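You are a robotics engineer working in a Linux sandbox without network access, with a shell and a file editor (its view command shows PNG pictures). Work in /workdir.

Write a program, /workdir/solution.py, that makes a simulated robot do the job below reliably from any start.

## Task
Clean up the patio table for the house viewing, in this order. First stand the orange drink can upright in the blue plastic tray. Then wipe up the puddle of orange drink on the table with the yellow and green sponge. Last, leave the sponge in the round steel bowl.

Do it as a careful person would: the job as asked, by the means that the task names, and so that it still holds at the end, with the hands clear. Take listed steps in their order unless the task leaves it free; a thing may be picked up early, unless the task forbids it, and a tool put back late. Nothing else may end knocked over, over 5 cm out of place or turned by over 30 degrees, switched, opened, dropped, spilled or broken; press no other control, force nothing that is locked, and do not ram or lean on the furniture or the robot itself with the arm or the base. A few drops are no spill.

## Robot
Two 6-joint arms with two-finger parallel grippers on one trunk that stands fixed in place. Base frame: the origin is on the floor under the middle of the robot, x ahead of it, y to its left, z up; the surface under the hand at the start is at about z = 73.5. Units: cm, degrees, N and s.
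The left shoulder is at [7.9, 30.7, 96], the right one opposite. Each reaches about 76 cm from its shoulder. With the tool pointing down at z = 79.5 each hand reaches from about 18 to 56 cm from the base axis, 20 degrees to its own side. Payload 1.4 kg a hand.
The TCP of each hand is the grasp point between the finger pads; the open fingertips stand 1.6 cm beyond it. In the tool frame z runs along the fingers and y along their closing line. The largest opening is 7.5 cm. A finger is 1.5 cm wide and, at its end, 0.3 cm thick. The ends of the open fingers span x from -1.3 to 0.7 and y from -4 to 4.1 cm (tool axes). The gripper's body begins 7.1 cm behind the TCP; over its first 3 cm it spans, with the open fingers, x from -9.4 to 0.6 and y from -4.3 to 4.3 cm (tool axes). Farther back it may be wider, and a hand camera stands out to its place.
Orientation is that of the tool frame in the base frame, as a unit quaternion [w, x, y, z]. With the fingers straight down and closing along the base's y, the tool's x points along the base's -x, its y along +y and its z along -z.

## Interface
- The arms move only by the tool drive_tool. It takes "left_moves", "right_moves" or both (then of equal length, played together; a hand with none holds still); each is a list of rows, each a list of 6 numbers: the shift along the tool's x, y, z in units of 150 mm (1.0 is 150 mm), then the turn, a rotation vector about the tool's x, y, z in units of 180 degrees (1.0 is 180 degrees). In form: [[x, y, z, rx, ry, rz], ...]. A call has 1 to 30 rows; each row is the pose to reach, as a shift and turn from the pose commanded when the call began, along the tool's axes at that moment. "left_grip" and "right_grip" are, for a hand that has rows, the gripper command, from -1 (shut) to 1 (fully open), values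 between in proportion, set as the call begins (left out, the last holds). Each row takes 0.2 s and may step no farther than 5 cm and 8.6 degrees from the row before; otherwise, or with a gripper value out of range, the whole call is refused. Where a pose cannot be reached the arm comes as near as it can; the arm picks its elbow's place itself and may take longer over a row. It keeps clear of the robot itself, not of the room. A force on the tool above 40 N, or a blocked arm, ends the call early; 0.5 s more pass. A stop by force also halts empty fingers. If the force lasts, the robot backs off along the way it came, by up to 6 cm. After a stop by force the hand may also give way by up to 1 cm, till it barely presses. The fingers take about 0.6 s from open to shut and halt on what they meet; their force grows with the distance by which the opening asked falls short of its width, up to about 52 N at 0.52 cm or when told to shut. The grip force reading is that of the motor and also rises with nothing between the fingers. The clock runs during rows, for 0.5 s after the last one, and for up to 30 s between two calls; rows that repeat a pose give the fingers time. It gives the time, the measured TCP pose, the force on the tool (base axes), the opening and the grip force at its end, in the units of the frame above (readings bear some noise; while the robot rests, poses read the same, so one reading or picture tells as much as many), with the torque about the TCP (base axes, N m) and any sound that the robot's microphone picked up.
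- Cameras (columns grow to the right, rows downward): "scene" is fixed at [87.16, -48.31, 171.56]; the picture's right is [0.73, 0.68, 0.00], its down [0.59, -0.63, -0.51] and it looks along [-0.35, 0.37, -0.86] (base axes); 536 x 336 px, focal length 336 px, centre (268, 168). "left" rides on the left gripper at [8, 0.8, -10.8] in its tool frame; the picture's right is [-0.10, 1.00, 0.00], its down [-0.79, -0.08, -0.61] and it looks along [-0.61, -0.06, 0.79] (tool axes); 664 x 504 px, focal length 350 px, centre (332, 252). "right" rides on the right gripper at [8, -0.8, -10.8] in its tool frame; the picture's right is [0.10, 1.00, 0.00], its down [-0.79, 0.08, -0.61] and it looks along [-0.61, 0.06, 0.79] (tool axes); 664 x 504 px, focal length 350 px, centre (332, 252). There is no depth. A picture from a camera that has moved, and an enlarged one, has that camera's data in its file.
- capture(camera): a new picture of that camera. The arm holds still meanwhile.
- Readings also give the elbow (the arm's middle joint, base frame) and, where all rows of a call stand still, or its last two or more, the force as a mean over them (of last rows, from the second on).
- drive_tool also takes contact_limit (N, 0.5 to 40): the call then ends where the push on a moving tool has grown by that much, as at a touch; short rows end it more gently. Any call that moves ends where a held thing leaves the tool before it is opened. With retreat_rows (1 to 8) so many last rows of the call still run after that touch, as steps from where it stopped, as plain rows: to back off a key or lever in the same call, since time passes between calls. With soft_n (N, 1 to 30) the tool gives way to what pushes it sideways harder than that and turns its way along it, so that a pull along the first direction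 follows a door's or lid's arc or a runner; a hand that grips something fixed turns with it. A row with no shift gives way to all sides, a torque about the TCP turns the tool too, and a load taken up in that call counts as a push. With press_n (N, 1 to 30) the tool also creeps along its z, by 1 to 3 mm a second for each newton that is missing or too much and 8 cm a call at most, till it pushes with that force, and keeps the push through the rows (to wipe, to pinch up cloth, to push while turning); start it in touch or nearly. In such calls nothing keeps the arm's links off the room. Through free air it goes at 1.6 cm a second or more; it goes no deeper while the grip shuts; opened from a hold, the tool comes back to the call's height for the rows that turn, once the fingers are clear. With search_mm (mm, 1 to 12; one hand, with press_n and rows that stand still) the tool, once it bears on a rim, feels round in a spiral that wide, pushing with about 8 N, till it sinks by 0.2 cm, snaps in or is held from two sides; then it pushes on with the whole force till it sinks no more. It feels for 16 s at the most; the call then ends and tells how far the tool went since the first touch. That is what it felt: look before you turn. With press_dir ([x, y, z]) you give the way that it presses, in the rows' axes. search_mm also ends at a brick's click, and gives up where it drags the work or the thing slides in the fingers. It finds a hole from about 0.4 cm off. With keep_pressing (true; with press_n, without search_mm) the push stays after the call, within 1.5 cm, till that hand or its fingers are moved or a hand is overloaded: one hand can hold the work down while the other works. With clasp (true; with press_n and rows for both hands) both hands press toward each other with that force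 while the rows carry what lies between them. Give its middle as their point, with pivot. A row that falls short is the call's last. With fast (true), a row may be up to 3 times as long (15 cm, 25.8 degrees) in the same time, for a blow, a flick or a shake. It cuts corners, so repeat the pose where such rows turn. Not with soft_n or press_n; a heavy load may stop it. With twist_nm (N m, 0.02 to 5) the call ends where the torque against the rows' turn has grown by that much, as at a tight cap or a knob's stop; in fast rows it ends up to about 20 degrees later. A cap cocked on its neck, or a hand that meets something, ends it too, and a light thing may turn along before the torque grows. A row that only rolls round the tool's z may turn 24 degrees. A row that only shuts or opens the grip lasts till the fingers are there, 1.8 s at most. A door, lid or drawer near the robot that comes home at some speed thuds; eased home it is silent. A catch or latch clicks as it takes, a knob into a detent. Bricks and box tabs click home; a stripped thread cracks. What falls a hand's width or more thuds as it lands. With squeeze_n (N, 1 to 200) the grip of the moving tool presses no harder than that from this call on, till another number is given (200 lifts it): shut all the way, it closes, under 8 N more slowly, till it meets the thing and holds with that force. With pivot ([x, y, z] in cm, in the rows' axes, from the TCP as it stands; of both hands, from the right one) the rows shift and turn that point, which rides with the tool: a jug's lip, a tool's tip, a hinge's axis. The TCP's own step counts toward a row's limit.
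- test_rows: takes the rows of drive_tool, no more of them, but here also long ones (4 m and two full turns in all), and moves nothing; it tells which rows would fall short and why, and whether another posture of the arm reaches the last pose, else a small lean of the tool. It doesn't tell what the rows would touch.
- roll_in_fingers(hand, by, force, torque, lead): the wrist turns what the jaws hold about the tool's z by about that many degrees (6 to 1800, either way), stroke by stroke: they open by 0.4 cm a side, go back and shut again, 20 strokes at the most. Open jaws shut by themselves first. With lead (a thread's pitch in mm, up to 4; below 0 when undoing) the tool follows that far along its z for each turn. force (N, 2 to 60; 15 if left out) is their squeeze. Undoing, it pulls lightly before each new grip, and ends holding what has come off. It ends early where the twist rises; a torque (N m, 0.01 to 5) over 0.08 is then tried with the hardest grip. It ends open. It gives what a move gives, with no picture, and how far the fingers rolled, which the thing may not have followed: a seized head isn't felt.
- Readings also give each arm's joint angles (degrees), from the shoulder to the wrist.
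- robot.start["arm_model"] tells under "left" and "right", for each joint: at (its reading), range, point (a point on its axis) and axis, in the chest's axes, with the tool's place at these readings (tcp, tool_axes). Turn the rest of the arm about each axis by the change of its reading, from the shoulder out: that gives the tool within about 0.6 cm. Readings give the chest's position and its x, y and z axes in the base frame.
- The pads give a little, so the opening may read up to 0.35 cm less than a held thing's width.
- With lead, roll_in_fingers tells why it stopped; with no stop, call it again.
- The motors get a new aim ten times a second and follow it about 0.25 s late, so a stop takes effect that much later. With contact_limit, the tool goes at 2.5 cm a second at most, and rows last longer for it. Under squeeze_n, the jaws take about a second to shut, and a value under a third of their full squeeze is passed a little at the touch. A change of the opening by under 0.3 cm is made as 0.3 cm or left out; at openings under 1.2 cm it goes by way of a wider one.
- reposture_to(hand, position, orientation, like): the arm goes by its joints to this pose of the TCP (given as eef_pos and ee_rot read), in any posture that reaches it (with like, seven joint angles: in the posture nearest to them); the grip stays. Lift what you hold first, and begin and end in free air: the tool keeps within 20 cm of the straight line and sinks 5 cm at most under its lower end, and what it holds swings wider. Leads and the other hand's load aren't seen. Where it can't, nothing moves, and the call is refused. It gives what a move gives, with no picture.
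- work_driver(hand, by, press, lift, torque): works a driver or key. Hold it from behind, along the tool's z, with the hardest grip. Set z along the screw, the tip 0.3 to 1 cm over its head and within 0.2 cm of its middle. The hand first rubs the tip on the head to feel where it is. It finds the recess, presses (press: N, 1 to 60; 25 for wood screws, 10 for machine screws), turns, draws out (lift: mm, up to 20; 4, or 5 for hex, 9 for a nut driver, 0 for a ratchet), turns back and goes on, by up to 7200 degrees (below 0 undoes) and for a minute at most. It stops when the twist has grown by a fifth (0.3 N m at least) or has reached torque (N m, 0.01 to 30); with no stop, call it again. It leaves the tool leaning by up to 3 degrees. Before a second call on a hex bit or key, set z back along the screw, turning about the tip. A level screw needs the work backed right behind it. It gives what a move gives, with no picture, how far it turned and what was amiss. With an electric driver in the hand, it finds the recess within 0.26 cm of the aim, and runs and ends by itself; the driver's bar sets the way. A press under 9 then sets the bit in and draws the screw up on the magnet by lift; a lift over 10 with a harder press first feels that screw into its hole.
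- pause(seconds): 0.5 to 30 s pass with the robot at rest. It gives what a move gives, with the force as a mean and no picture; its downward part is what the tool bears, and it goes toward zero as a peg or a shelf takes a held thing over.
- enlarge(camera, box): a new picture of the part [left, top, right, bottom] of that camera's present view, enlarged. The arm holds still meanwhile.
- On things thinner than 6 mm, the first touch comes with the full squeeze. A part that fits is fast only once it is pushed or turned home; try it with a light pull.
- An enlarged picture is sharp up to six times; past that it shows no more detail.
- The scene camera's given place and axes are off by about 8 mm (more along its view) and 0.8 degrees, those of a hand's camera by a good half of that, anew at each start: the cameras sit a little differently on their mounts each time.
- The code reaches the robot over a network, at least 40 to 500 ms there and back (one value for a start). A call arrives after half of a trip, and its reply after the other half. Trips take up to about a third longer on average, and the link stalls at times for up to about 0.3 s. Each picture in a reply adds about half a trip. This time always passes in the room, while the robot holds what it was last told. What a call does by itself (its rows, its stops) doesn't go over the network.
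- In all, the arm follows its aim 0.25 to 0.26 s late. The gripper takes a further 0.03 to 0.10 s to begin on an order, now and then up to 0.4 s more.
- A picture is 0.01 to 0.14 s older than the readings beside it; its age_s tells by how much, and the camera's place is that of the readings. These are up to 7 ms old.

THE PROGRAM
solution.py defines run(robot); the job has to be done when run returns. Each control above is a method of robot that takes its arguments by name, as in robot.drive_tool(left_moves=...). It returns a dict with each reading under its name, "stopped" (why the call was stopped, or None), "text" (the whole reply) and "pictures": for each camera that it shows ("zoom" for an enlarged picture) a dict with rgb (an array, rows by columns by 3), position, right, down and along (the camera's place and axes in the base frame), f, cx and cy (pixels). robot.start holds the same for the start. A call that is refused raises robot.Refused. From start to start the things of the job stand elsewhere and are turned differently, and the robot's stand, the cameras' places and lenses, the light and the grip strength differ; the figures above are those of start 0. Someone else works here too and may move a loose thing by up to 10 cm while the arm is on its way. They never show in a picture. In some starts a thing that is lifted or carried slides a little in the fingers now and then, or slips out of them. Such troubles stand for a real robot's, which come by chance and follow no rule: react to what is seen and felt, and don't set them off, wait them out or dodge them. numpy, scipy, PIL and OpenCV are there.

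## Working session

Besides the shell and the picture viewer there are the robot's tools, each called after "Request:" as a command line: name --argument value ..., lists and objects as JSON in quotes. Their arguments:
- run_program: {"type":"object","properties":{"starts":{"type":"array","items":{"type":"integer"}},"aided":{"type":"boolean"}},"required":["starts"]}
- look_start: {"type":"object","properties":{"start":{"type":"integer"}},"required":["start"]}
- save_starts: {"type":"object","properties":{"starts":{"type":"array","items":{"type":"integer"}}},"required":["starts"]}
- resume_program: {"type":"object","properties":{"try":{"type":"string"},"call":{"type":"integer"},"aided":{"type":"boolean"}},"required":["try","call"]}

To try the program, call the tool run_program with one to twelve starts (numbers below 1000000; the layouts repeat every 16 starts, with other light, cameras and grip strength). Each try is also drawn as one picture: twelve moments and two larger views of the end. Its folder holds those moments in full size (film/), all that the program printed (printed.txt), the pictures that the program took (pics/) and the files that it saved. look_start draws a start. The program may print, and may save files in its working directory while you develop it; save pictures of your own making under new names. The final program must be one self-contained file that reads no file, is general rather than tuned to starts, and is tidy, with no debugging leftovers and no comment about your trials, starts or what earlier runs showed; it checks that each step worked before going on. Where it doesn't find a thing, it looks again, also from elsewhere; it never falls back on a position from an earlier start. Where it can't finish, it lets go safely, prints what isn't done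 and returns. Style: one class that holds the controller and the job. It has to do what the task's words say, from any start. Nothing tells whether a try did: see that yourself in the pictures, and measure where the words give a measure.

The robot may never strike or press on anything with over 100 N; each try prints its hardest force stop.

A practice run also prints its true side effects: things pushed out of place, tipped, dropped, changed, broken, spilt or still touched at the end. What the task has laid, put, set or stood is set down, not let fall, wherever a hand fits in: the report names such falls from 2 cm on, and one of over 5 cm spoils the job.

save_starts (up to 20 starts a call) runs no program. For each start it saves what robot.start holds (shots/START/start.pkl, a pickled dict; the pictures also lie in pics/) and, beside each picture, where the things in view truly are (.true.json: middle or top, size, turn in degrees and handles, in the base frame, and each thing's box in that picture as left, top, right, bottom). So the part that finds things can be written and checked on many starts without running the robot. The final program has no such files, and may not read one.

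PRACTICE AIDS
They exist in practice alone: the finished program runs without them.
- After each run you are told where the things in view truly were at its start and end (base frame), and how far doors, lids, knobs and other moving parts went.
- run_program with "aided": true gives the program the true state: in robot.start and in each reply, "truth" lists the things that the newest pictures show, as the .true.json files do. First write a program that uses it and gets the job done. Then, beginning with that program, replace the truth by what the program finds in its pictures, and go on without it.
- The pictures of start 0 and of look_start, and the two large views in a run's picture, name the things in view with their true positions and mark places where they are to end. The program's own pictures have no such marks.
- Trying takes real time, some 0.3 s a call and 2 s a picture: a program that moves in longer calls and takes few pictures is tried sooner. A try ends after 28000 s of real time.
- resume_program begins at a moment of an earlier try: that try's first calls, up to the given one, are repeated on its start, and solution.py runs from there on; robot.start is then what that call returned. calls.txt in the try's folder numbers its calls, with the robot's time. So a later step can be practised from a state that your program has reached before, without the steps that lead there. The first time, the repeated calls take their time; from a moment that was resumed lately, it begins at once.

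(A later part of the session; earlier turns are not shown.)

```bash
cd /workdir; sed -n 1,430p src/job.py
```

```text
# ---------------------------------------------------------------- the job

SWERVES = (0, 15, -15, 30, -30, 45, -45, 60, -60, 75, -75)
WATCHING = (22, 20, 30)  # swing, pitch and reach of a hand that watches the table
WIPING_FORCE, DRAGGING_FORCE = 4.5, 3.0
CARRY_HEIGHT, CARRY_PACE = 2.5, 1.3
PITCHES = {"can": [*range(40, 85, 5), 30, 20], "sponge": range(10, 55, 5)}
# Ways to stand the can in the tray, the safest first: (risk, offset along the tray, offset across it, tilt, swerve, stretch).
LANDINGS = sorted(((length / 3.5) ** 4 + abs(length) / 20 + (width / 1.1) ** 2 + tilt / 3 + abs(swerve) / 30 + stretch / 5,
                   length, width, tilt, swerve, stretch) for length, width, tilt, swerve, stretch in itertools.product(
    (0, 1.5, -1.5, 3, -3, 4.2, -4.2, 5, -5, 5.8, -5.8), np.arange(-5, 6) * 0.65, (0, 4, 8, 12), SWERVES[:5], (0, 6)))
BEAM = hull_of(np.array([[-10.0, -45], [18, -45], [18, 45], [-10, 45]]))


class TableClearer:
    """The controller and the job. A step that goes wrong raises RuntimeError and is tried again from a fresh look."""

    def __init__(self, robot):
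        self.robot, self.reading = robot, robot.start
        self.state, self.cov = np.zeros(len(FIRST_SPREAD)), np.diag(FIRST_SPREAD ** 2)
        self.known, self.doubted = {}, set(POSTURES)  # the posture of each thing on the table; those to look for
        self.puddle, self.wet, self.ground = None, None, None
        self.arms, self.tried = {}, []
        for hand in HANDS:
            tcp, rot = self.measured(hand)
            view = make_view(robot.start["pictures"][hand], hand)
            self.arms[hand] = SimpleNamespace(held=None, lens=rot.T @ (view.origin - tcp), lens_axes=view.axes @ rot,
                                              offsets=[], looked_from=joints(hand, tcp, rot))
            self.resync(hand)

    # ------------------------------------------------------------ moving

    def measured(self, hand):
        w, x, y, z = self.reading[hand + "_ee_rot"]
        return np.array(self.reading[hand + "_eef_pos"], float), Rotation.from_quat([x, y, z, w]).as_matrix()

    def posed(self, hand, angles):
        """Where the tool truly is at these joint readings."""
        return arm_pose(hand, angles + self.state[SLOTS[hand]][8:])[:2]

    def tool(self, hand):
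        return self.posed(hand, joints(hand, *self.measured(hand)))

    def angles_for(self, hand, tcp, rot):
        """The joint readings at which the tool truly has this pose."""
        return joints(hand, tcp, rot) - self.state[SLOTS[hand]][8:]

    def resync(self, hand):
        """Take the measured pose for the commanded one, as the robot does after a stop."""
        arm = self.arms[hand]
        arm.command = self.measured(hand)
        arm.aim, arm.lead, arm.trim, arm.force = joints(hand, *arm.command), np.zeros(6), np.zeros(6), np.zeros(3)
        arm.adrift = True

    def pin(self, hand):
        """After a stop the robot's command is known only roughly, as the arm sags from it. Set it outright, in free air."""
        arm = self.arms[hand]
        if arm.adrift:
            orientation = np.roll(Rotation.from_matrix(arm.command[1]).as_quat(), 1).tolist()
            with contextlib.suppress(self.robot.Refused):
                self.reading = self.robot.reposture_to(hand=hand, position=arm.command[0].tolist(), orientation=orientation)
                arm.adrift = False

    def send(self, hand, poses, **options):
        """Command a run of poses, in as many rows and calls as it takes."""
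        arm, steps = self.arms[hand], []
        for (start, start_rot), (end, end_rot) in zip([arm.command, *poses], poses):
            swing = turn_between(start_rot, end_rot)
            count = math.ceil(max(np.linalg.norm(end - start) / 4.8, np.linalg.norm(swing) / 8.2, 0.01))
            steps += [(start + (end - start) * (i + 1) / count, start_rot @ turn(swing * (i + 1) / count)) for i in range(count)]
        for first in range(0, len(steps), 30):
            (origin, axes), chunk = arm.command, steps[first:first + 30]
            rows = [np.r_[axes.T @ (tcp - origin) / 15, turn_between(axes, rot) / 180].tolist() for tcp, rot in chunk]
            self.reading = self.robot.drive_tool(**{hand + "_moves": rows}, **options)
            arm.command = chunk[-1]
            if self.reading["stopped"] or "out of reach" in self.reading["text"]:
                self.resync(hand)
                raise RuntimeError(f"the {hand} arm stopped: {self.reading['stopped'] or 'it cannot get there'}")
            if arm.held and not self.gripping(hand):
                self.reading = self.robot.pause(seconds=0.5)
                if not self.gripping(hand):
                    raise RuntimeError(f"the {arm.held.thing} slipped from the fingers")

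    def follow(self, hand, path, push=(0, 0, 0)):
        """Follow a path of joint angles, commanding ahead by the joints' friction, the load and the wanted push."""
        arm, poses = self.arms[hand], []
        force = np.array(push, float) + (arm.held.weight if arm.held else 0) * UP
        for angles in path:
            arm.lead = np.clip(arm.lead + 2 * (angles - arm.aim), -FRICTION, FRICTION)
            arm.trim = arm.trim * np.exp(-abs(angles - arm.aim) / 6)
            arm.force = arm.force + np.clip(force - arm.force, -1.5, 1.5)
            arm.aim = angles
            command = angles + arm.lead + arm.trim + flex(hand, angles, arm.force)
            poses.append(arm_pose(hand, np.clip(command, *JOINT_LIMITS))[:2])
        self.send(hand, poses + poses[-1:])

    def aimed(self, hand):
        return self.posed(hand, self.arms[hand].aim)

    def slide(self, hand, tcp, rot, pace=1.5, push=(0, 0, 0)):
        """Move in a straight line."""
        start, start_rot = self.aimed(hand)
        swing = turn_between(start_rot, rot)
        shares = eased(max(np.linalg.norm(tcp - start), 2 * pace * np.any(push)), np.linalg.norm(swing), pace)
        self.follow(hand, [self.angles_for(hand, start + share * (tcp - start), start_rot @ turn(share * swing)) for share in shares], push)

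    def route(self, hand, tcp, rot, pace=3.0, hover=False):
        """Joint angles that swing the arm to a pose, rising over whatever is in the way. With hover it doesn't come down at the end."""
        arm, obstacles = self.arms[hand], self.obstacles()
        start, goal = arm.aim, self.angles_for(hand, tcp, rot)
        way = [self.posed(hand, start + share * (goal - start)) for share in np.linspace(0, 1, 41)]
        way = [(np.r_[place[:2], z], axes) for (place, axes), z in zip(way, np.linspace(way[0][0][2], tcp[2], 41))]
        marks = mileage(way)
        lifts = np.array([self.intrusion(*pose, obstacles, arm.held, margin=2.6 if arm.held else 1.6) for pose in way])
        if arm.held:
            lifts = np.maximum(lifts, [TABLE + 1.5 - (place + arm.held.points @ axes.T)[:, 2].min() for place, axes in way])
        lifts = np.maximum((lifts - abs(marks - marks[:, None])).max(1), 0)
        way = [way[0], *((place + lift * UP, axes) for (place, axes), lift in zip(way, lifts)), *way[-1:] * (not hover)]
        angles = np.array([self.angles_for(hand, *pose) for pose in way])
        steps = np.maximum(np.diff(mileage(way)), abs(np.diff(angles, axis=0)[:, 1:3]).max(1) / 1.3) + 1e-6
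        if arm.held:  # what is carried stays high no longer than it must
            steps /= 1 + ramp(np.array([place[2] for place, _ in way[1:]]) - tcp[2], 0.5, 2.5)
        marks = np.r_[0, np.cumsum(steps)]
        stops = marks[-1] * eased(marks[-1], 0, pace)
        return np.array([np.interp(stops, marks, joint) for joint in angles.T]).T

    def travel(self, hand, tcp, rot, **options):
        """Follow the route to a pose. The other arm makes way if it has to."""
        self.pin(hand)
        path, other = self.route(hand, tcp, rot, **options), OTHER[hand]
        if not arms_apart(hand, path, [self.arms[other].aim]):
            self.rest(other, *WATCHING, clear_of=path)
        self.follow(hand, path)

    def settle(self, hand, within=0.5, across=0.5):
        """Trim the command till the tool, hanging free, is where it is aimed. Across counts along the fingers' closing line."""
        arm = self.arms[hand]
        for _ in range(4):
            (tcp, rot), (goal, goal_rot, _) = self.measured(hand), arm_pose(hand, arm.aim)
            askew = np.linalg.norm(turn_between(rot, goal_rot))
            if np.linalg.norm(goal - tcp) < within and abs((goal - tcp) @ rot[:, 1]) < across and askew < 4 * within:
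                return
            arm.trim = np.clip(arm.trim + 0.8 * (arm.aim - joints(hand, tcp, rot)), -3, 3)
            self.follow(hand, [arm.aim])

    def set_fingers(self, hand, width, squeeze=None):
        options = {hand + "_grip": width / 3.75 - 1, **({"squeeze_n": squeeze} if squeeze else {})}
        self.send(hand, [self.arms[hand].command], **options)

    def gripping(self, hand):
        return self.reading[hand + "_grip_width"] > 1.5 and self.reading[hand + "_grasp_force"] > 1.0

    def take(self, hand, thing, pitch, squeeze, widths):
        """Shut the fingers on a thing, check the grip, note how the thing sits in the hand and lift it off the table."""
        self.set_fingers(hand, 0, squeeze)
        self.send(hand, [self.arms[hand].command] * 2)
        if not (self.gripping(hand) and widths[0] < self.reading[hand + "_grip_width"] < widths[1]):
            raise RuntimeError(f"the fingers missed the {thing}")
        tcp, rot = self.tool(hand)
        self.arms[hand].held = SimpleNamespace(thing=thing, kind=self.known[thing], points=(self.body(thing) - tcp) @ rot, pitch=pitch,
                                               height=tcp[2] - TABLE, origin=(tcp, rot), weight=CAN_WEIGHT * (thing == "can"))
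        del self.known[thing]
        tcp, rot = self.aimed(hand)
        self.slide(hand, tcp + CARRY_HEIGHT * UP, rot, pace=0.6)

    def set_down(self, hand, tcp, rot):
        """Lower the held thing to a pose and on till it rests. Tells how far above the pose it came to rest."""
        weight = self.arms[hand].held.weight
        self.slide(hand, tcp + 1.2 * UP, rot)
        for depth in (0.5, 1.5, 2.5, 3.5):
            before = self.tool(hand)[0][2]
            self.slide(hand, tcp - 0.3 * depth * UP, rot, pace=0.6, push=-min(weight + 1, depth + weight / 2) * UP)
            if depth > 0.5 and before - self.tool(hand)[0][2] < 0.25:
                break
        return self.tool(hand)[0][2] - tcp[2]

    def let_go(self, hand):
        """Relax the arm where it stands, so that it doesn't spring, and open the fingers."""
        arm, (tcp, rot) = self.arms[hand], self.tool(hand)
        if arm.held:
            thing = arm.held.thing
            self.state, self.cov = loosened(self.state, self.cov, thing, [*tcp[:2], math.degrees(math.atan2(-rot[0, 1], rot[1, 1]))])
            self.cov[SLOTS[thing], SLOTS[thing]] = 1, 1, 25
            self.known[thing] = arm.held.kind
            self.doubted.add(thing)
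        arm.held, arm.aim, arm.lead, arm.force = None, joints(hand, *self.measured(hand)), np.zeros(6), np.zeros(3)
        self.follow(hand, [arm.aim] * 2)
        self.set_fingers(hand, 7.5)

    def put_down(self, hand, tcp, rot):
        """Carry the held thing to a free place on the table and leave it there."""
        self.travel(hand, tcp + CARRY_HEIGHT * UP, rot, pace=CARRY_PACE, hover=True)
        self.set_down(hand, tcp, rot)
        self.let_go(hand)
        self.slide(hand, tcp - 7 * rot[:, 2] + UP, rot)

    def rest(self, hand, swing=-20, pitch=0, reach=22, clear_of=None):
        """Hold the hand high near its own shoulder, swung inward by swing, or by less where the other arm needs the room."""
        arm, others = self.arms[hand], [self.arms[OTHER[hand]].aim] if clear_of is None else clear_of
        for yaw in np.arange(swing, -85, -12) * (1 if hand == "right" else -1):
            tcp, rot = BASES[hand] + reach * heading(yaw) + (2 + pitch / 5) * UP, tool_axes(yaw, pitch)
            angles = joints(hand, tcp, rot)
            if arms_apart(hand, [angles], others):
                break
        if abs(angles - arm.aim).max() > 1:
            self.follow(hand, self.route(hand, *self.posed(hand, angles)))
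        self.pin(hand)

    # ------------------------------------------------------------ room to move

    def place(self, kind):
        return self.state[SLOTS[kind]]

    def body(self, kind):
        return placed(SHAPES[self.known[kind]][0], self.place(kind))

    def shift_since(self, thing, earlier):
        """How far a thing's ends are from where they were at an earlier pose."""
        return np.linalg.norm(change_of(self.known[thing], earlier, self.place(thing)) * [1, 1, 0.1])

    def obstacles(self, but=()):
        """Upright prisms (footprint, top) round the things on the table and the robot's own beam."""
        things = [self.body(kind) for kind in self.known if kind not in but]
        return [(hull_of(points[:, :2]), points[:, 2].max()) for points in things] + [(BEAM, 84.5)]

    @staticmethod
    def intrusion(tcp, rot, obstacles, held=None, margin=1.0, fingers=True):
        """By how much the hand, with what it holds, would have to rise to clear the obstacles by margin."""
        balls = [BODY_BALLS, *[FINGER_BALLS] * fingers]
        if held:
            balls.append(np.c_[held.points[::2], np.zeros(len(held.points[::2]))])
        balls = np.vstack(balls)
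        centres, radii = tcp + balls[:, :3] @ rot.T, balls[:, 3] + margin
        lift = (TABLE + radii - centres[:, 2])[:len(BODY_BALLS)].max()
        for footprint, top in obstacles:
            gap = np.maximum(outside(footprint, centres[:, :2]), 0)
            near = gap < radii
            if near.any():
                lift = max(lift, (top + np.sqrt(radii[near] ** 2 - gap[near] ** 2) - centres[near, 2]).max())
        return lift

    def reaches(self, hand, tcp, rot, stretch=0):
        """Whether a pose leaves the joints some reserve. Stretch lets the elbow straighten by so many degrees more."""
        angles = self.angles_for(hand, tcp, rot) + [0, 0, stretch, 0, 0, 0]
        in_limits = (angles > JOINT_LIMITS[0] + JOINT_RESERVE).all() and (angles < JOINT_LIMITS[1] - JOINT_RESERVE).all()
        return in_limits and np.linalg.norm((tcp + rot @ BODY_BALLS[-1, :3] - BASES[hand])[:2]) > 11.5

    def fits(self, hand, tcp, rot, obstacles, **options):
        return self.reaches(hand, tcp, rot) and self.intrusion(tcp, rot, obstacles, **options) <= 0

    def free_spots(self, room, near):
        """Dry points of the table that have this much room round them, the nearest first."""
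        spots = np.stack(np.meshgrid(np.arange(20, 90, 3.0), np.arange(-69, 70, 3.0), TABLE), -1).reshape(-1, 3)
        spots = spots[outside(self.ground, spots[:, :2]) < -1.5]
        for footprint in [footprint for footprint, _ in self.obstacles()] + [hull_of(self.puddle[:, :2])]:
            spots = spots[outside(footprint, spots[:, :2]) > room]
        return spots[np.linalg.norm(spots[:, :2] - near[:2], axis=1).argsort()]

    def regrip(self, hand, serves):
        """Put the held thing down where it can be taken again by a hand, and at a pitch, that serves better."""
        held = self.arms[hand].held
        grasp = self.can_grasp if held.thing == "can" else self.sponge_grasp
        takers = [(taker, pitch) for pitch in PITCHES[held.thing] for taker in HANDS if serves(taker, pitch)]
        for spot, (taker, pitch) in itertools.product(self.free_spots(5.5, self.tool(hand)[0]), takers):
            pose = np.r_[spot[:2], bearing(taker, spot)]
            mine = grasp(hand, held.pitch, pose)
            if mine and all(grasp(taker, pitch, pose + shift * heading(pose[2])) for shift in (-2, 2)):
                self.put_down(hand, *mine)
                self.rest(hand)
                raise RuntimeError(f"the {held.thing} has been put down for a better grip")

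    # ------------------------------------------------------------ looking

    def view(self, camera, around=None):
        """A new picture, enlarged round some points if they are given, with the arms and their loads masked out."""
        if around is None:
            view = make_view(self.robot.capture(camera=camera)["pictures"][camera], camera)
        else:
            whole = make_view(self.robot.start["pictures"][camera], camera)
            pixels, size = project(corrected(whole, self.state), around), np.array(whole.hidden.shape[::-1])
            half = size * min(0.5, max(0.1, (np.ptp(pixels, axis=0) / size).max() / 2))
            middle = np.clip((pixels.min(0) + pixels.max(0)) / 2, half, size - half)
            box = np.r_[middle - half, middle + half].round().astype(int).tolist()
            view = make_view(self.robot.enlarge(camera=camera, box=box)["pictures"]["zoom"], camera)
        if camera in HANDS:
            self.mount(view)
        seen = corrected(view, self.state)
        for hand, arm in self.arms.items():
            tcp, rot = self.tool(hand)
            if arm.held:
                view.hidden |= stencil(view, project(seen, tcp + 1.2 * arm.held.points @ rot.T), 3)
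            if hand != camera:
                links = [BASES[hand] - 14 * UP, *arm_pose(hand, joints(hand, *self.measured(hand)))[2], tcp + rot @ [-2, 0, -3.5]]
                ball = lathed((3.8, -3.8), (5.4, 0), (3.8, 3.8))
                for a, b in [*zip(links, links[1:]), (links[-1], tcp + rot @ [4, 0, -11])]:
                    if min((a - seen.origin) @ seen.axes[2], (b - seen.origin) @ seen.axes[2]) > 7:
                        view.hidden |= stencil(view, project(seen, np.vstack([a + ball, b + ball])))
        view.notes = []  # DEBUG
        return view

    def mount(self, view):
        """Tie a hand camera's view to its tool, calibrated on the open fingers, and mask the gripper."""
        arm, width = self.arms[view.camera], self.reading[view.camera + "_grip_width"]
        view.pivot, view.frame = self.measured(view.camera)[0], view.axes.T @ arm.lens_axes
        view.origin = view.pivot + view.frame @ arm.lens
        if width > 7.4 and len(arm.offsets) < 5:
            arm.offsets.append(mount_offset(view))
        if arm.offsets:
            view.origin = view.origin + view.frame @ np.median(arm.offsets, axis=0)
        for part in gripper_parts(width):
            view.hidden |= stencil(view, project(view, view.pivot + part @ view.frame.T), 6)
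        self.drift(view)

    def drift(self, view):
        arm, slot = self.arms[view.camera], SLOTS[view.camera][8:]
        view.angles = joints(view.camera, view.pivot, view.frame)
        self.cov[slot, slot] += JOINT_DRIFT ** 2 * min(1.5, np.linalg.norm(view.angles - arm.looked_from) / 50)
        arm.looked_from = view.angles

    def look(self, camera, things=tuple(POSTURES), around=None):
        """Take a picture and bring the things' places up to date. The view returned lists what it showed."""
        view = self.view(camera, around)
        view.found = set()
        for thing in things:
            slot, last, match = SLOTS[thing], self.known.get(thing), None
            self.cov[slot, slot] += np.array([0.1, 0.1, 0.3]) ** 2
            for kind in sorted(POSTURES[thing], key=lambda kind: kind != last) * (not self.holder(thing)):
                if not match or match.moved or match.score < 1.15:
                    match = max(match, sighting(view, kind, self.state, self.cov, last), key=lambda fit: fit.score if fit else 0)
            if match:
                self.state[slot[2]] = match.yaw
                if match.moved:
                    self.state, self.cov = loosened(self.state, self.cov, thing, match.state[slot])
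                self.state, self.cov = adjust(self.state, self.cov, view, match.edges, match.state, (4, 2, 1.5))
                self.known[thing] = match.kind
                view.found.add(thing)
        self.doubted -= view.found
        return view

    def overviews(self):
        """Cameras in turn, each moved to where it sees a new part of the table."""
        yield "scene"
        for swing, pitch, reach in (WATCHING, (35, 0, 24), (0, 25, 34), (48, 25, 36), (20, 30, 46), (-15, 10, 28)):
            for hand in HANDS:
                if not self.arms[hand].held:
                    self.rest(hand, swing, pitch, reach)
                    yield hand
                    if swing > 25:
                        self.rest(hand)

    def require(self, *things):
        """Look for those things whose place is in doubt, from one place after another, till each has been seen."""
        cameras = enumerate(self.overviews())
        while missing := self.doubted.intersection(things):
            count, camera = next(cameras, (None, None))
            if not camera:
                raise RuntimeError(f"cannot find the {' or the '.join(sorted(missing))}")
            if count == 1:
                self.known = {thing: kind for thing, kind in self.known.items() if thing not in missing}
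            self.look(camera)

    def wet_spots(self, view, middle, reach):
        """Orange patches on the table in a view, the can and the sponge apart, and the points that it could see."""
        seen = corrected(view, self.state)
        for kind in self.known.values():
            seen.hidden = seen.hidden | stencil(view, outline_of(view, kind, 0, self.state), 3)
        return wet_patches(seen, middle, reach)

    def note_puddle(self, view):
        """Keep the fullest sight of the puddle so far."""
        for patch in self.wet_spots(view, [58, 0], 42)[0] if "can" not in self.doubted else ():
            compact = len(patch) / 16 > 0.6 * area(hull_of(patch[:, :2])) and np.ptp(patch, axis=0).max() < 25
            if compact and len(patch) > (200 if self.puddle is None else 0.85 * len(self.puddle)):
                self.puddle = self.wet = patch

    def survey(self):
        """Find all the things and the puddle. The table is taken to reach as far as they do."""
        self.withdraw()
        for count, camera in enumerate(self.overviews()):
            self.note_puddle(self.look(camera))
            if count >= 2 and not self.doubted and self.puddle is not None:
                self.ground = hull_of(np.vstack([self.puddle, *map(self.body, self.known)])[:, :2])
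                return
        raise RuntimeError(f"cannot find the {' or the '.join(sorted(self.doubted) or ['puddle'])}")

    def close_in(self, hand, thing, pose_for):
        """Go to the pose that pose_for gives and look, till the thing is where that pose took it to be."""
        for _ in range(4):
            expected = self.place(thing).copy()
            self.travel(hand, *pose_for())
            self.settle(hand)
            if thing not in self.look(hand, [thing]).found:
                raise RuntimeError(f"the {thing} is not where it was")
            shift = self.shift_since(thing, expected)
            if shift < 1.5:
                return
            if shift > 4:
                break
        raise RuntimeError(f"the {thing} has been moved")

    def inspect(self, hand, middle, pitch, back, up):
        """Look from a pose in which a hand's camera has a place on the table before the fingertips."""
        middle, obstacles = np.r_[middle[:2], TABLE], self.obstacles()
        for more, swerve in itertools.product((*range(0, 25, 4), -8, -16, -24), SWERVES):
            yaw = bearing(hand, middle) + swerve
            pose = middle - (back + more / 2) * heading(yaw) + up * UP, tool_axes(yaw, pitch + more)
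            if self.fits(hand, *pose, obstacles, margin=2):
                self.travel(hand, *pose)
                break
        return self.look(hand)

    def approach(self, hand, thing, *vantage):
        """Make sure from near that a thing is about where, and as, the plan for it has it."""
        place, kind = self.place(thing).copy(), self.known[thing]
        if thing not in self.inspect(hand, place, *vantage).found:
            raise RuntimeError(f"the {thing} is not where it was")
        if self.known[thing] != kind or self.shift_since(thing, place) > 5:
            raise RuntimeError(f"the {thing} has been moved")

    # ------------------------------------------------------------ the can

    @staticmethod
    def can_height(pitch):
        """How high to take the can for the camera to clear the table."""
        return max(7.6, 3.25 - tool_axes(0, pitch)[2] @ BODY_BALLS[-1, :3])

    def can_grasp(self, hand, pitch, pose):
        """The grasp on the standing can at this pitch that swerves least, as (tcp, axes), or None."""
```

```bash
cd /workdir; sed -n 430,900p src/job.py; cat dev/debug.py
```

```text
        """The grasp on the standing can at this pitch that swerves least, as (tcp, axes), or None."""
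        tcp, obstacles = placed(self.can_height(pitch) * UP, pose), self.obstacles(but=["can"])
        for swerve in SWERVES:
            rot = tool_axes(bearing(hand, tcp) + swerve, pitch)
            if all(self.fits(hand, tcp + shift, rot, obstacles, margin=1.2) for shift in (0, -6.5 * rot[:, 2], 4 * UP)):
                return tcp, rot
        return None

    def can_landing(self, hand, pitch, height=None):
        """The pose that stands the can most safely in the tray, as (risk, tcp, axes). The risk is infinite if there is none."""
        obstacles, height = self.obstacles(but=["can"]), height or self.can_height(pitch)
        for risk, length, width, tilt, swerve, stretch in LANDINGS:
            foot = placed(np.array([length, width, TRAY_FLOOR]), self.place("tray"))
            yaw, lean = bearing(hand, foot) + swerve, math.radians(tilt)
            tcp = foot + (height * math.cos(lean) + 2.7 * math.sin(lean)) * UP - height * math.sin(lean) * heading(yaw)
            if np.linalg.norm((tcp - BASES[hand])[:2]) < 44 + 33 * math.sin(math.radians(pitch + tilt)):
                rot = tool_axes(yaw, pitch + tilt)
                if all(self.reaches(hand, tcp + up * UP, rot, stretch) for up in (0, 8)) and self.intrusion(tcp, rot, obstacles, margin=0.8) <= 0:
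                    return risk, tcp, rot
        return math.inf, None, None

    def plan_can(self, hands=HANDS):
        """The hand and the pitch that serve best both for taking the can and for standing it in the tray."""
        best = (math.inf, None, None)
        for pitch, hand in itertools.product(PITCHES["can"], hands):
            cost = abs(pitch - 40) / 12 + self.staleness("can", hand, pitch)
            grasp = cost < best[0] and self.can_grasp(hand, pitch, self.place("can"))
            if grasp:
                cost += abs(joints(hand, *grasp)[4]) / 25 + min(self.can_landing(hand, pitch)[0], 25)
                best = min(best, (cost, hand, pitch))
        if best[1] is None:
            raise RuntimeError("the can cannot be reached")
        return best[1:]

    def pick_can(self):
        hand, pitch = self.plan_can()
        self.tried.append(("can", hand, pitch))
        self.rest(OTHER[hand], *WATCHING)
        if self.can_landing(hand, pitch)[0] < math.inf:
            self.inspect(hand, self.place("tray"), 38, 14, 20)
        self.approach(hand, "can", 30, 8, 17)
        hand, pitch = self.plan_can([hand])

        def grasp(back, height=0):
            found = self.can_grasp(hand, pitch, self.place("can"))
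            if not found:
                raise RuntimeError("the can has no room round it")
            return np.maximum(found[0] - back * found[1][:, 2], [-np.inf, -np.inf, TABLE + height]), found[1]

        self.close_in(hand, "can", lambda: grasp(7, 14))
        self.close_in(hand, "can", lambda: grasp(6.5))
        self.slide(hand, *grasp(5))
        self.settle(hand, 0.6, 0.25)
        self.slide(hand, *grasp(0), pace=1.0)
        self.settle(hand, 0.6)
        self.take(hand, "can", pitch, 35, (5.7, 7.0))
        return hand

    def hover_over(self, hand, thing, landing):
        """Carry the held thing to above its landing in the tray or bowl, checked with the other cameras. Gives the landing."""
        for _ in range(4):
            expected, (_, tcp, rot) = self.place(thing).copy(), landing()
            if tcp is None:
                raise RuntimeError(f"the {thing} is out of reach")
            self.travel(hand, tcp + CARRY_HEIGHT * UP, rot, pace=CARRY_PACE, hover=True)
            for camera in ("scene", OTHER[hand]):
                self.look(camera, [thing])
            if self.shift_since(thing, expected) < 1.5:
                return tcp, rot
        raise RuntimeError(f"the {thing} has been moved")

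    def stand_can_in_tray(self):
        hand = self.holder("can")
        if not hand:
            self.require("tray", "can")
            if self.can_is_in_tray():
                return
            hand = self.pick_can()
        held = self.arms[hand].held
        risk = self.can_landing(hand, held.pitch, held.height)[0]
        if risk > 8:
            self.regrip(hand, lambda taker, pitch: self.can_landing(taker, pitch)[0] < min(risk - 5, 15))
        if self.set_down(hand, *self.hover_over(hand, "tray", lambda: self.can_landing(hand, held.pitch, held.height))) > 3.5:
            raise RuntimeError("the can came down on the tray's rim")
        self.let_go(hand)
        tcp, rot = self.aimed(hand)
        self.slide(hand, tcp - 7 * rot[:, 2] + UP, rot)
        self.inspect(hand, self.place("can"), 30, 10, 20)
        self.require("can")
        if not self.can_is_in_tray():
            raise RuntimeError("the can does not stand in the tray")

    def can_is_in_tray(self):
        floor = hull_of(placed(slab(18, 12, 1, 0), self.place("tray"))[:, :2])
        return self.known["can"] == "can" and outside(floor, self.place("can")[:2]) < 0

    # ------------------------------------------------------------ the sponge

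    @staticmethod
    def sponge_height(pitch):
        return 1.1 + 1.6 * math.cos(math.radians(pitch))

    def sponge_grasp(self, hand, pitch, pose):
        """The grasp across the sponge's width at this pitch, as (tcp, axes), or None."""
        tcp, obstacles = placed(self.sponge_height(pitch) * UP, pose), self.obstacles(but=["sponge"])
        radial = bearing(hand, tcp)
        swerve = (pose[2] - radial + 90) % 180 - 90
        for yaw in (radial + swerve, radial + swerve - math.copysign(180, swerve)):
            rot = tool_axes(yaw, pitch)
            if all(self.fits(hand, tcp - back * rot[:, 2], rot, obstacles) for back in (0, 9)):
                return tcp, rot
        return None

    def sponge_drag(self, hand, pitch):
        """The shortest pull with the fingertips that brings the sponge within grasp, as (first tcp, last tcp, axes), or None.

        They press on it behind its middle, where it doesn't tip.
        """
        pose, obstacles, size = self.place("sponge"), self.obstacles(but=["sponge"]), SHAPES[self.known["sponge"]][0].max(0)
        radial, sides = bearing(hand, pose), np.array([heading(pose[2]), heading(pose[2] + 90)])
        for length, swerve in itertools.product(range(6, 31, 3), SWERVES):
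            way = -heading(radial + swerve)
            shifts = np.linspace(0, length, 1 + length // 3)[:, None] * way
            swept = np.vstack([self.body("sponge")[:20] + shift for shift in shifts[1:]])
            if any(outside(footprint, swept[:, :2]).min() < 1 for footprint, _ in obstacles):
                continue
            if not all(self.sponge_grasp(hand, pitch, pose + (length - short) * way) for short in (0, 2.5)):
                continue
            touch = placed((size[2] - 0.15) * UP, pose) - ((sides @ way) * [0.6, 0.42 * size[1]]) @ sides
            for roll, lean in itertools.product((0, 80, -80), range(20, 75, 5)):
                rot = tool_axes(radial, lean, roll)
                path = touch - rot @ [0.6, 0, 1.8] + shifts
                if all(self.reaches(hand, tcp + 2 * UP, rot) and self.fits(hand, tcp - UP, rot, obstacles, margin=0.6) for tcp in path):
                    return path[0], path[-1], rot
        return None

    def strokes(self, hand, pitch, spots):
        """Overlapping sideways strokes over the spots, as (share covered, axes, ends of each stroke)."""
        obstacles, height = self.obstacles(but=["sponge"]), self.sponge_height(pitch)
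        sponge = SimpleNamespace(points=(SHAPES["sponge"][0] - height * UP) @ tool_axes(0, pitch))
        best = (0, None, [])
        for swerve in SWERVES:
            yaw = bearing(hand, spots.mean(0)) + swerve
            forward, sideways, rot = heading(yaw), heading(yaw + 90), tool_axes(yaw, pitch)
            u, v = spots @ forward, spots @ sideways
            spare = max(0, np.ptp(u) - 5)
            covered, ends = np.zeros(len(spots), bool), []
            for lane in (u.min() + u.max()) / 2 + np.linspace(-spare / 2, spare / 2, 1 + math.ceil(spare / 4)):
                under = abs(u - lane) < 4
                if not under.any():
                    continue
                marks = np.arange(v[under].min() - 2, v[under].max() + 2.5)
                stops = [lane * forward + mark * sideways + (TABLE + height) * UP for mark in marks]
                free = [self.fits(hand, stop, rot, obstacles, held=sponge, margin=0.8) for stop in stops]
                run = max((list(group) for ok, group in itertools.groupby(range(len(free)), free.__getitem__) if ok), key=len, default=[])
                if len(run) >= 2:
                    covered |= under & (v > marks[run[0]] - 2) & (v < marks[run[-1]] + 2)
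                    ends.append((stops[run[0]], stops[run[-1]]))
            if covered.mean() > best[0]:
                best = covered.mean(), rot, ends
            if covered.all():
                break
        return best

    def bowl_landing(self, hand, pitch):
        """The pose that lays the sponge in the bowl, as (risk, tcp, axes). The risk is infinite if there is none."""
        middle = placed(np.zeros(3), self.place("bowl"))
        others, everything = self.obstacles(but=["bowl", "sponge"]), self.obstacles(but=["sponge"])
        for tilt, short, swerve in itertools.product((0, -8, 8, -16, 16, 24, 32), (0, 1), SWERVES):
            yaw = bearing(hand, middle) + swerve
            height = BOWL_FLOOR + self.sponge_height(pitch) + 4 * abs(math.sin(math.radians(tilt)))
            tcp, rot = middle - short * heading(yaw) + height * UP, tool_axes(yaw, pitch + tilt)
            clear = self.fits(hand, tcp, rot, others) and self.intrusion(tcp, rot, everything, margin=0.5, fingers=False) <= 0
            if clear and self.reaches(hand, tcp + 8 * UP, rot):
                return abs(tilt) / 16, tcp, rot
        return math.inf, None, None

    def plan_sponge(self, spots, hands=HANDS):
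        """The hand and the pitch that serve best for taking the sponge, wiping the spots and reaching the bowl."""
        best = (math.inf, None, None)
        for pitch, hand in itertools.product(PITCHES["sponge"], hands):
            cost = pitch / 20 + self.staleness("sponge", hand, pitch)
            if cost < best[0]:
                cost += min(self.bowl_landing(hand, pitch)[0], 6)
            if cost < best[0] and not self.sponge_grasp(hand, pitch, self.place("sponge")):
                drag = self.sponge_drag(hand, pitch)
                cost += 1.7 + np.linalg.norm(drag[1] - drag[0]) / 15 + abs(drag[2][2, 1]) if drag else math.inf
            if cost < best[0] and spots is not None:
                cost += 40 * (1 - self.strokes(hand, pitch, spots)[0])
            if cost < best[0]:
                best = cost, hand, pitch
        if best[1] is None:
            raise RuntimeError("the sponge cannot be reached")
        return best[1:]

    def drag_sponge(self, hand, pitch):
        """Press on the sponge and draw it nearer."""
        def drag():
            found = self.sponge_drag(hand, pitch)
            if not found:
                raise RuntimeError("the sponge cannot be drawn nearer")
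            return found

        def above():
            start, _, rot = drag()
            return start - 7 * rot[:, 2] + UP, rot

        self.close_in(hand, "sponge", above)
        start, end, rot = drag()
        self.set_fingers(hand, 2.5 if abs(rot[2, 1]) < 0.1 else 0.3)
        self.slide(hand, start + 2 * UP, rot)
        self.settle(hand)
        self.slide(hand, start - 0.4 * UP, rot, pace=0.6, push=-DRAGGING_FORCE * UP)
        length = np.linalg.norm(end - start)
        for tcp in np.linspace(start, end, 2 + int(length / 6))[1:]:
            self.slide(hand, tcp - 0.4 * UP, rot, pace=1.0, push=DRAGGING_FORCE * (0.6 * (end - start) / length - UP))
            if self.tool(hand)[0][2] < tcp[2] - 1.5:
                break
        self.state[SLOTS["sponge"][:2]] += (self.tool(hand)[0] - start)[:2]
        self.cov[SLOTS["sponge"], SLOTS["sponge"]] += np.array([4, 4, 30]) ** 2
        self.slide(hand, tcp + 4 * UP, rot)
        self.set_fingers(hand, 7.5)

    def pick_sponge(self, spots):
        self.require("sponge", "bowl")
        hand, pitch = self.plan_sponge(spots)
        self.tried.append(("sponge", hand, pitch))
        self.rest(OTHER[hand], *WATCHING)
        if spots is self.puddle:
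            self.note_puddle(self.inspect(hand, spots.mean(0), 5, 3, 20))
            spots = self.puddle
        self.approach(hand, "sponge", 15, 8, 18)
        for _ in range(4):
            hand, pitch = self.plan_sponge(spots, [hand])
            if self.sponge_grasp(hand, pitch, self.place("sponge")):
                break
            self.drag_sponge(hand, pitch)
            if "sponge" not in self.inspect(hand, self.place("sponge"), 15, 8, 18).found:
                raise RuntimeError("the sponge is not where it was drawn to")

        def grasp(back):
            found = self.sponge_grasp(hand, pitch, self.place("sponge"))
            if not found:
                raise RuntimeError("the sponge is out of reach")
            return found[0] - back * found[1][:, 2], found[1]

        self.close_in(hand, "sponge", lambda: grasp(9))
        for _ in range(3):
            self.slide(hand, *grasp(3.6))
            self.settle(hand)
            self.look(hand, ["sponge"])
            self.slide(hand, *grasp(3.3))
            self.settle(hand, 0.6, 0.2)
            self.slide(hand, *grasp(0), pace=1.0)
            self.settle(hand)
            self.look(hand, ["sponge"])
            tcp, rot = self.tool(hand)
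            if abs((placed(2.5 * UP, self.place("sponge")) - tcp) @ rot[:, 1]) < 0.45:
                break
        self.take(hand, "sponge", pitch, 8, (1.6, 6.6))
        return hand

    def wipe(self, hand, spots):
        """Rub the sponge over the spots, to and fro. Tells whether it could reach any."""
        share, rot, strokes = self.strokes(hand, self.arms[hand].held.pitch, spots)
        if share < 0.5:
            self.regrip(hand, lambda taker, pitch: self.strokes(taker, pitch, spots)[0] > share + 0.3)
        if not strokes:
            return False
        self.travel(hand, strokes[0][0] + CARRY_HEIGHT * UP, rot, pace=2.0)
        self.settle(hand, 0.6)
        self.slide(hand, strokes[0][0], rot, pace=1.0)
        at = strokes[0][0]
        for stop in [stop for first, last in strokes for stop in (first, last, first)]:
            way = (stop - at) / max(np.linalg.norm(stop - at), 1)
            self.slide(hand, stop - 0.4 * UP, rot, push=WIPING_FORCE * (0.5 * way - UP))
            at = stop
        self.slide(hand, at + CARRY_HEIGHT * UP, rot)
        return True

    def step_aside(self, hand, spots):
        """Hold the sponge just above that free part of the table where the arm hides these spots least."""
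        held, obstacles = self.arms[hand].held, self.obstacles()
        line_of_sight = cKDTree(np.linspace(spots.mean(0), self.robot.start["pictures"]["scene"]["position"], 50))
        poses = [(spot + (held.height + CARRY_HEIGHT) * UP, tool_axes(bearing(hand, spot), held.pitch))
                 for spot in self.free_spots(5, spots.mean(0))]
        poses = [pose for pose in poses if self.fits(hand, *pose, obstacles, held=held)]

        def clearance(pose):
            return min(15, line_of_sight.query([pose[0], *arm_pose(hand, joints(hand, *pose))[2]])[0].min())

        self.travel(hand, *max(poses, key=clearance, default=(held.origin[0] + CARRY_HEIGHT * UP, held.origin[1])), pace=2.0)

    def remains(self, hand):
        """The wet spots that the cameras see where the puddle was."""
        middle, outline = self.puddle.mean(0), hull_of(self.puddle[:, :2])
        spots, unseen = [np.zeros((0, 3))], self.puddle
        self.rest(OTHER[hand], *WATCHING)
        for _ in range(3):
            self.step_aside(hand, unseen)
            for camera in ("scene", OTHER[hand]):
                view = self.look(camera, ["tray", "can", "bowl"], middle + ring(16, 0) if camera == "scene" else None)
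                patches, shown = self.wet_spots(view, middle, 16)
                spots += [patch for patch in patches if outside(outline, patch[:, :2]).min() < 4]
                if len(shown) and len(unseen):
                    unseen = unseen[cKDTree(shown).query(unseen)[0] > 0.5]
            if len(unseen) < 0.02 * len(self.puddle):
                break
        return np.vstack(spots)

    def wipe_puddle(self):
        hand = self.holder("sponge") or self.pick_sponge(self.wet)
        for count in range(4):
            if not self.wipe(hand, self.wet):
                break
            left = self.remains(hand)
            if len(left) <= 10 * count:
                return
            self.wet = left
        print("Not done: some of the puddle is left.")

    def sponge_is_in_bowl(self, hand):
        """Whether a look into the bowl from above shows enough of the sponge's colours."""
        view = corrected(self.inspect(hand, self.place("bowl"), 5, 4, 22), self.state)
        middle = placed((BOWL_FLOOR + 3) * UP, self.place("bowl"))
        cells = np.stack(np.meshgrid(*[np.arange(-7, 7, 0.25)] * 2, 0), -1).reshape(-1, 3)
        pixels = project(view, middle + cells[np.linalg.norm(cells, axis=1) < 7])
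        return (sample(colour_masks(view, "sponge")[0], pixels) * visible(view, pixels)).sum() / 16 > 10

    def leave_sponge_in_bowl(self):
        self.require("bowl")
        hand = self.holder("sponge")
        if not hand:
            nearer = min(HANDS, key=lambda hand: np.linalg.norm(BASES[hand][:2] - self.place("bowl")[:2]))
            if self.sponge_is_in_bowl(nearer):
                return
            hand = self.pick_sponge(None)
        held = self.arms[hand].held
        if self.bowl_landing(hand, held.pitch)[0] == math.inf:
            self.regrip(hand, lambda taker, pitch: self.bowl_landing(taker, pitch)[0] < math.inf)
        if self.set_down(hand, *self.hover_over(hand, "bowl", lambda: self.bowl_landing(hand, held.pitch))) > 2.5:
            raise RuntimeError("the sponge came down on the bowl's rim")
        self.let_go(hand)
        tcp, rot = self.aimed(hand)
        self.slide(hand, tcp - 2 * rot[:, 2] + 6 * UP, rot)
        if not self.sponge_is_in_bowl(hand):
            raise RuntimeError("the sponge is not in the bowl")

    # ------------------------------------------------------------ the whole

    def holder(self, thing):
        return next((hand for hand, arm in self.arms.items() if arm.held and arm.held.thing == thing), None)

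    def staleness(self, thing, hand, pitch):
        """What it costs to repeat a way of taking a thing that has gone wrong before."""
        pitches = [tried[2] for tried in self.tried if tried[:2] == (thing, hand)]
        return sum(0.5 + (earlier == pitch) for earlier in pitches[2:])

    def recover(self):
        """After a mishap: back off, keeping what is still held, and look at the table again."""
        for hand, arm in self.arms.items():
            if not (arm.held and self.gripping(hand)) and (arm.held or self.reading[hand + "_grip_width"] < 7.3):
                self.let_go(hand)
            tcp, rot = self.aimed(hand)
            if tcp[2] < TABLE + 16:
                self.slide(hand, tcp + (CARRY_HEIGHT * UP if arm.held else 2 * UP - 7 * rot[:, 2]), rot)
        self.doubted = set(POSTURES)
        for hand, arm in self.arms.items():
            if not arm.held:
                self.rest(hand)
        for camera in itertools.islice(self.overviews(), 3):
            self.look(camera)

    def attempt(self, action):
        try:
            action()
            return True
        except (RuntimeError, self.robot.Refused) as mishap:
            print(f"{action.__name__.replace('_', ' ')}: {mishap}")
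            return False

    def put_back(self):
        """Set down whatever is still held where it was taken from."""
        for hand, arm in self.arms.items():
            if arm.held:
                self.put_down(hand, *arm.held.origin)

    def withdraw(self):
        for hand in HANDS:
            self.rest(hand)

    def run(self):
        steps = [self.survey, self.stand_can_in_tray, self.wipe_puddle, self.leave_sponge_in_bowl]
        while steps:
            for _ in range(8):
                if self.attempt(steps[0]):
                    break
                self.attempt(self.recover)
            else:
                print("Not done: " + ", ".join(step.__name__.replace("_", " ") for step in steps) + ".")
                self.attempt(self.put_back)
                break
            steps.pop(0)
        self.attempt(self.withdraw)


def run(robot):
    TableClearer(robot).run()


# ======== development wrapper ========
import sys, pickle, time, traceback
np.set_printoptions(precision=1, suppress=True, linewidth=220)
_NAMES = {'drink can': 'can', 'blue plastic tray': 'tray', 'sponge': 'sponge', 'dog bowl': 'bowl'}
class _Spy:
    def __init__(s, r): s.r = r; s.start = r.start; s.Refused = r.Refused; s.log = [('start', {}, r.start)]; s.truth = {}; s.n = 0; s.upd(r.start)
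    def upd(s, o):
        for t in o.get('truth', []):
            k = _NAMES.get(t['name'])
            if k:
                yaw = t.get('yaw', 0)
                if 'corners' in t:
                    c = np.array(t['corners'])[:, :2]; a, b = c[1] - c[0], c[2] - c[1]; d = a if np.linalg.norm(a) > np.linalg.norm(b) else b; yaw = np.degrees(np.arctan2(d[1], d[0]))
                new = np.array([*t['centre'][:2], yaw, t['centre'][2], t.get('tilt', 0)])
                s.truth[k] = new
    def __getattr__(s, name):
        def f(**k):
            s.n += 1; o = getattr(s.r, name)(**k); s.upd(o)
            s.log.append((name, k, {a: b for a, b in o.items() if a != 'pictures'}))
            for c, p in o.get('pictures', {}).items(): s.last_pic = p
            ex = [l for l in o['text'].split('\n') if name not in ('capture', 'enlarge') and not l.startswith(('t:', 'left_', 'right_', 'chest', 'left joints', 'right joints'))]
            if ex: print('      !!', s.n, ex)
            return o
        return f
class _Dbg(TableClearer):
    def send(s, hand, poses, **k):
        try: super().send(hand, poses, **k)
        finally:
            o = s.reading; a = s.arms[hand]; m = s.measured(hand); g = arm_pose(hand, a.aim)
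            who = '/'.join(f.name for f in traceback.extract_stack()[-6:-1] if f.name not in ('follow', 'send', 'attempt', 'run', '<lambda>'))[-48:]
            tr = s.robot.truth.get(a.held.thing) if a.held else s.robot.truth.get('sponge') if 'drag' in who else None
            print(f'{s.robot.n:3d} t{o["t"]:.0f} {hand[0]} {who}', 'at', s.tool(hand)[0], 'err', m[0] - g[0], 'dq', joints(hand, *m) - a.aim, 'g', o[hand + '_grip_width'], o[hand + '_grasp_force'], 'Fz', o[hand + '_ft_force'][2], *(('held', tr[[0, 1, 3]] - s.tool(hand)[0], tr[4]) if tr is not None else ()))
    def look(s, camera, *a, **k):
        before = (s.state.copy(), s.cov.copy(), dict(s.known)); t = time.process_time()
        v = super().look(camera, *a, **k)
        print(f'{s.robot.n:3d} LOOK {camera} {time.process_time()-t:.1f}s', *[f'{s.known[k]}:{s.place(k)}' + (f'e{(s.place(k) - s.robot.truth[k][:3])[:2]}' if k in s.robot.truth else '') for k in sorted(v.found)], 'cam', s.state[SLOTS[camera]])
        if camera in HANDS:
            for k in v.found & {'can', 'sponge'}:
                tcp, rot = s.tool(camera); a, b = corrected(v, before[0]), None; t0, r0 = arm_pose(camera, v.angles + before[0][SLOTS[camera]][8:])[:2]
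                h = (2.6 if k == 'sponge' else tcp[2] - TABLE) * UP
                if np.linalg.norm((s.place(k) - tcp)[:2]) < 9 and tcp[2] < 88: print('      REL', k, 'before', ((placed(h, before[0][SLOTS[k]]) - t0) @ r0).round(2).tolist(), 'after', ((placed(h, s.place(k)) - tcp) @ rot).round(2).tolist(), 'radial', round(abs(rot[:, 1] @ heading(bearing(camera, tcp))), 1))
        best = {}
        for n in v.notes:
            k = n.split()[0]; sc = float(n.split('sc')[1].split()[0])
            if k not in best or sc > best[k][0]: best[k] = sc, n
        print('        ', ' | '.join(b[1] for b in best.values()))
        im = np.ascontiguousarray(np.asarray(s.robot.last_pic['rgb'])).copy(); raw = cv2.imencode('.png', im)[1]
        im[(cv2.morphologyEx(v.hidden, cv2.MORPH_GRADIENT, np.ones((2, 2))) > 0)] = (255, 0, 0)
        for th, k in s.known.items():
            for part in range(len(SHAPES[k])): cv2.polylines(im, [np.clip(outline_of(v, k, part, s.state), -9999, 9999).astype(np.int32)], True, (0, 255, 0) if th in v.found else (255, 0, 255), 1)
        cv2.imwrite(f'v{s.robot.n:03d}_{camera}.jpg', im[..., ::-1])
        s.views.append(dict(n=s.robot.n, raw=raw, before=before, after=(s.state.copy(), dict(s.known)), truth=dict(s.robot.truth), hidden=cv2.imencode('.png', v.hidden)[1], puddle=s.puddle, meta={a: b for a, b in vars(v).items() if a not in ('hsv', 'log', 'hidden', 'orange', 'paint')}))
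        return v
    def wet_spots(s, view, middle, reach):
        r = super().wet_spots(view, middle, reach); print('      WET', [(round(len(p) / 16, 1), p.mean(0)[:2]) for p in r[0]][:8]); return r
    def note_puddle(s, view):
        super().note_puddle(view); print('      PUD', None if s.puddle is None else len(s.puddle) // 16)
def _wrap(name):
    def f(s, *a, **k):
        t = time.process_time(); r = getattr(TableClearer, name)(s, *a, **k); print('   PLAN', name, r, f'{time.process_time()-t:.1f}s'); return r
    setattr(_Dbg, name, f)
for _n in ('plan_can', 'plan_sponge', 'set_down'): _wrap(_n)
def _topple(job, spy):
    job.survey()
    for _ in range(4):
        if job.attempt(job.pick_can): break
        job.attempt(job.recover)
    hand = job.holder('can'); held = job.arms[hand].held; rng = np.random.default_rng(int(abs(spy.start['left_eef_pos'][0]) * 1000))
    goal = (job.place('tray') + job.tool(hand)[0]) / 2 + rng.normal(0, 4, 3); tcp0, rot0 = job.tool(hand)
    for spot, az in itertools.product(job.free_spots(6, goal), rng.uniform(0, 360, 4)):
        if any(outside(f, (spot + 11 * heading(az))[:2]) < 3 for f, _ in job.obstacles()) or (spot + 12 * heading(az))[0] < 38: continue
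        lean = turn(38 * heading(az + 90)); rot = lean @ tool_axes(bearing(hand, spot), held.pitch); tcp = spot + lean @ (held.height * UP) + 2.4 * UP
        if job.fits(hand, tcp, rot, job.obstacles()) and job.fits(hand, tcp - 8 * rot[:, 2] + 3 * UP, rot, job.obstacles()): break
    job.travel(hand, tcp + UP, rot, pace=2.0); job.slide(hand, tcp, rot, push=-3 * UP); job.let_go(hand); job.slide(hand, tcp - 8 * rot[:, 2] + 5 * UP, rot)
    job.reading = spy.pause(seconds=3); spy.az = az; print('TOPPLED', hand, spot[:2], 'az', round(az))
    job.recover(); print('TRUTH', spy.truth['can'])
def _views(job, spy):
    for hand in HANDS:
        job.known['can'] = 'fallen can'; job.state, job.cov = loosened(job.state, job.cov, 'can', [*spy.truth['can'][:2], spy.az]); job.cov[6:9, 6:9] = np.diag([2, 2, 400])
        for v in ((15, 6, 19), (5, 0, 14)): job.attempt(lambda: job.inspect(hand, job.place('can'), *v))
        job.rest(hand)
def run(robot):
    out = sys.stdout; sys.stdout = open('out.txt', 'w', buffering=1); spy = _Spy(robot); job = _Dbg(spy); job.views = []
    try:
        if MODE == 'sponge': job.survey(); job.attempt(lambda: job.pick_sponge(job.puddle))
        elif MODE == 'fall': _topple(job, spy); _views(job, spy)
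        elif MODE == 'right': _topple(job, spy); job.survey = job.wipe_puddle = job.leave_sponge_in_bowl = lambda: None; job.run()
        elif MODE == 'can': job.wipe_puddle = job.leave_sponge_in_bowl = lambda: None; job.run()
        else: job.run()
    except Exception: traceback.print_exc(file=sys.stdout)
    finally:
        pickle.dump(dict(log=spy.log[1:], views=job.views), open('log.pkl', 'wb')); sys.stdout.close(); sys.stdout = out
        print(''.join(l for l in open('out.txt') if l[0] not in ' 0123456789')[-500:], end='')
```

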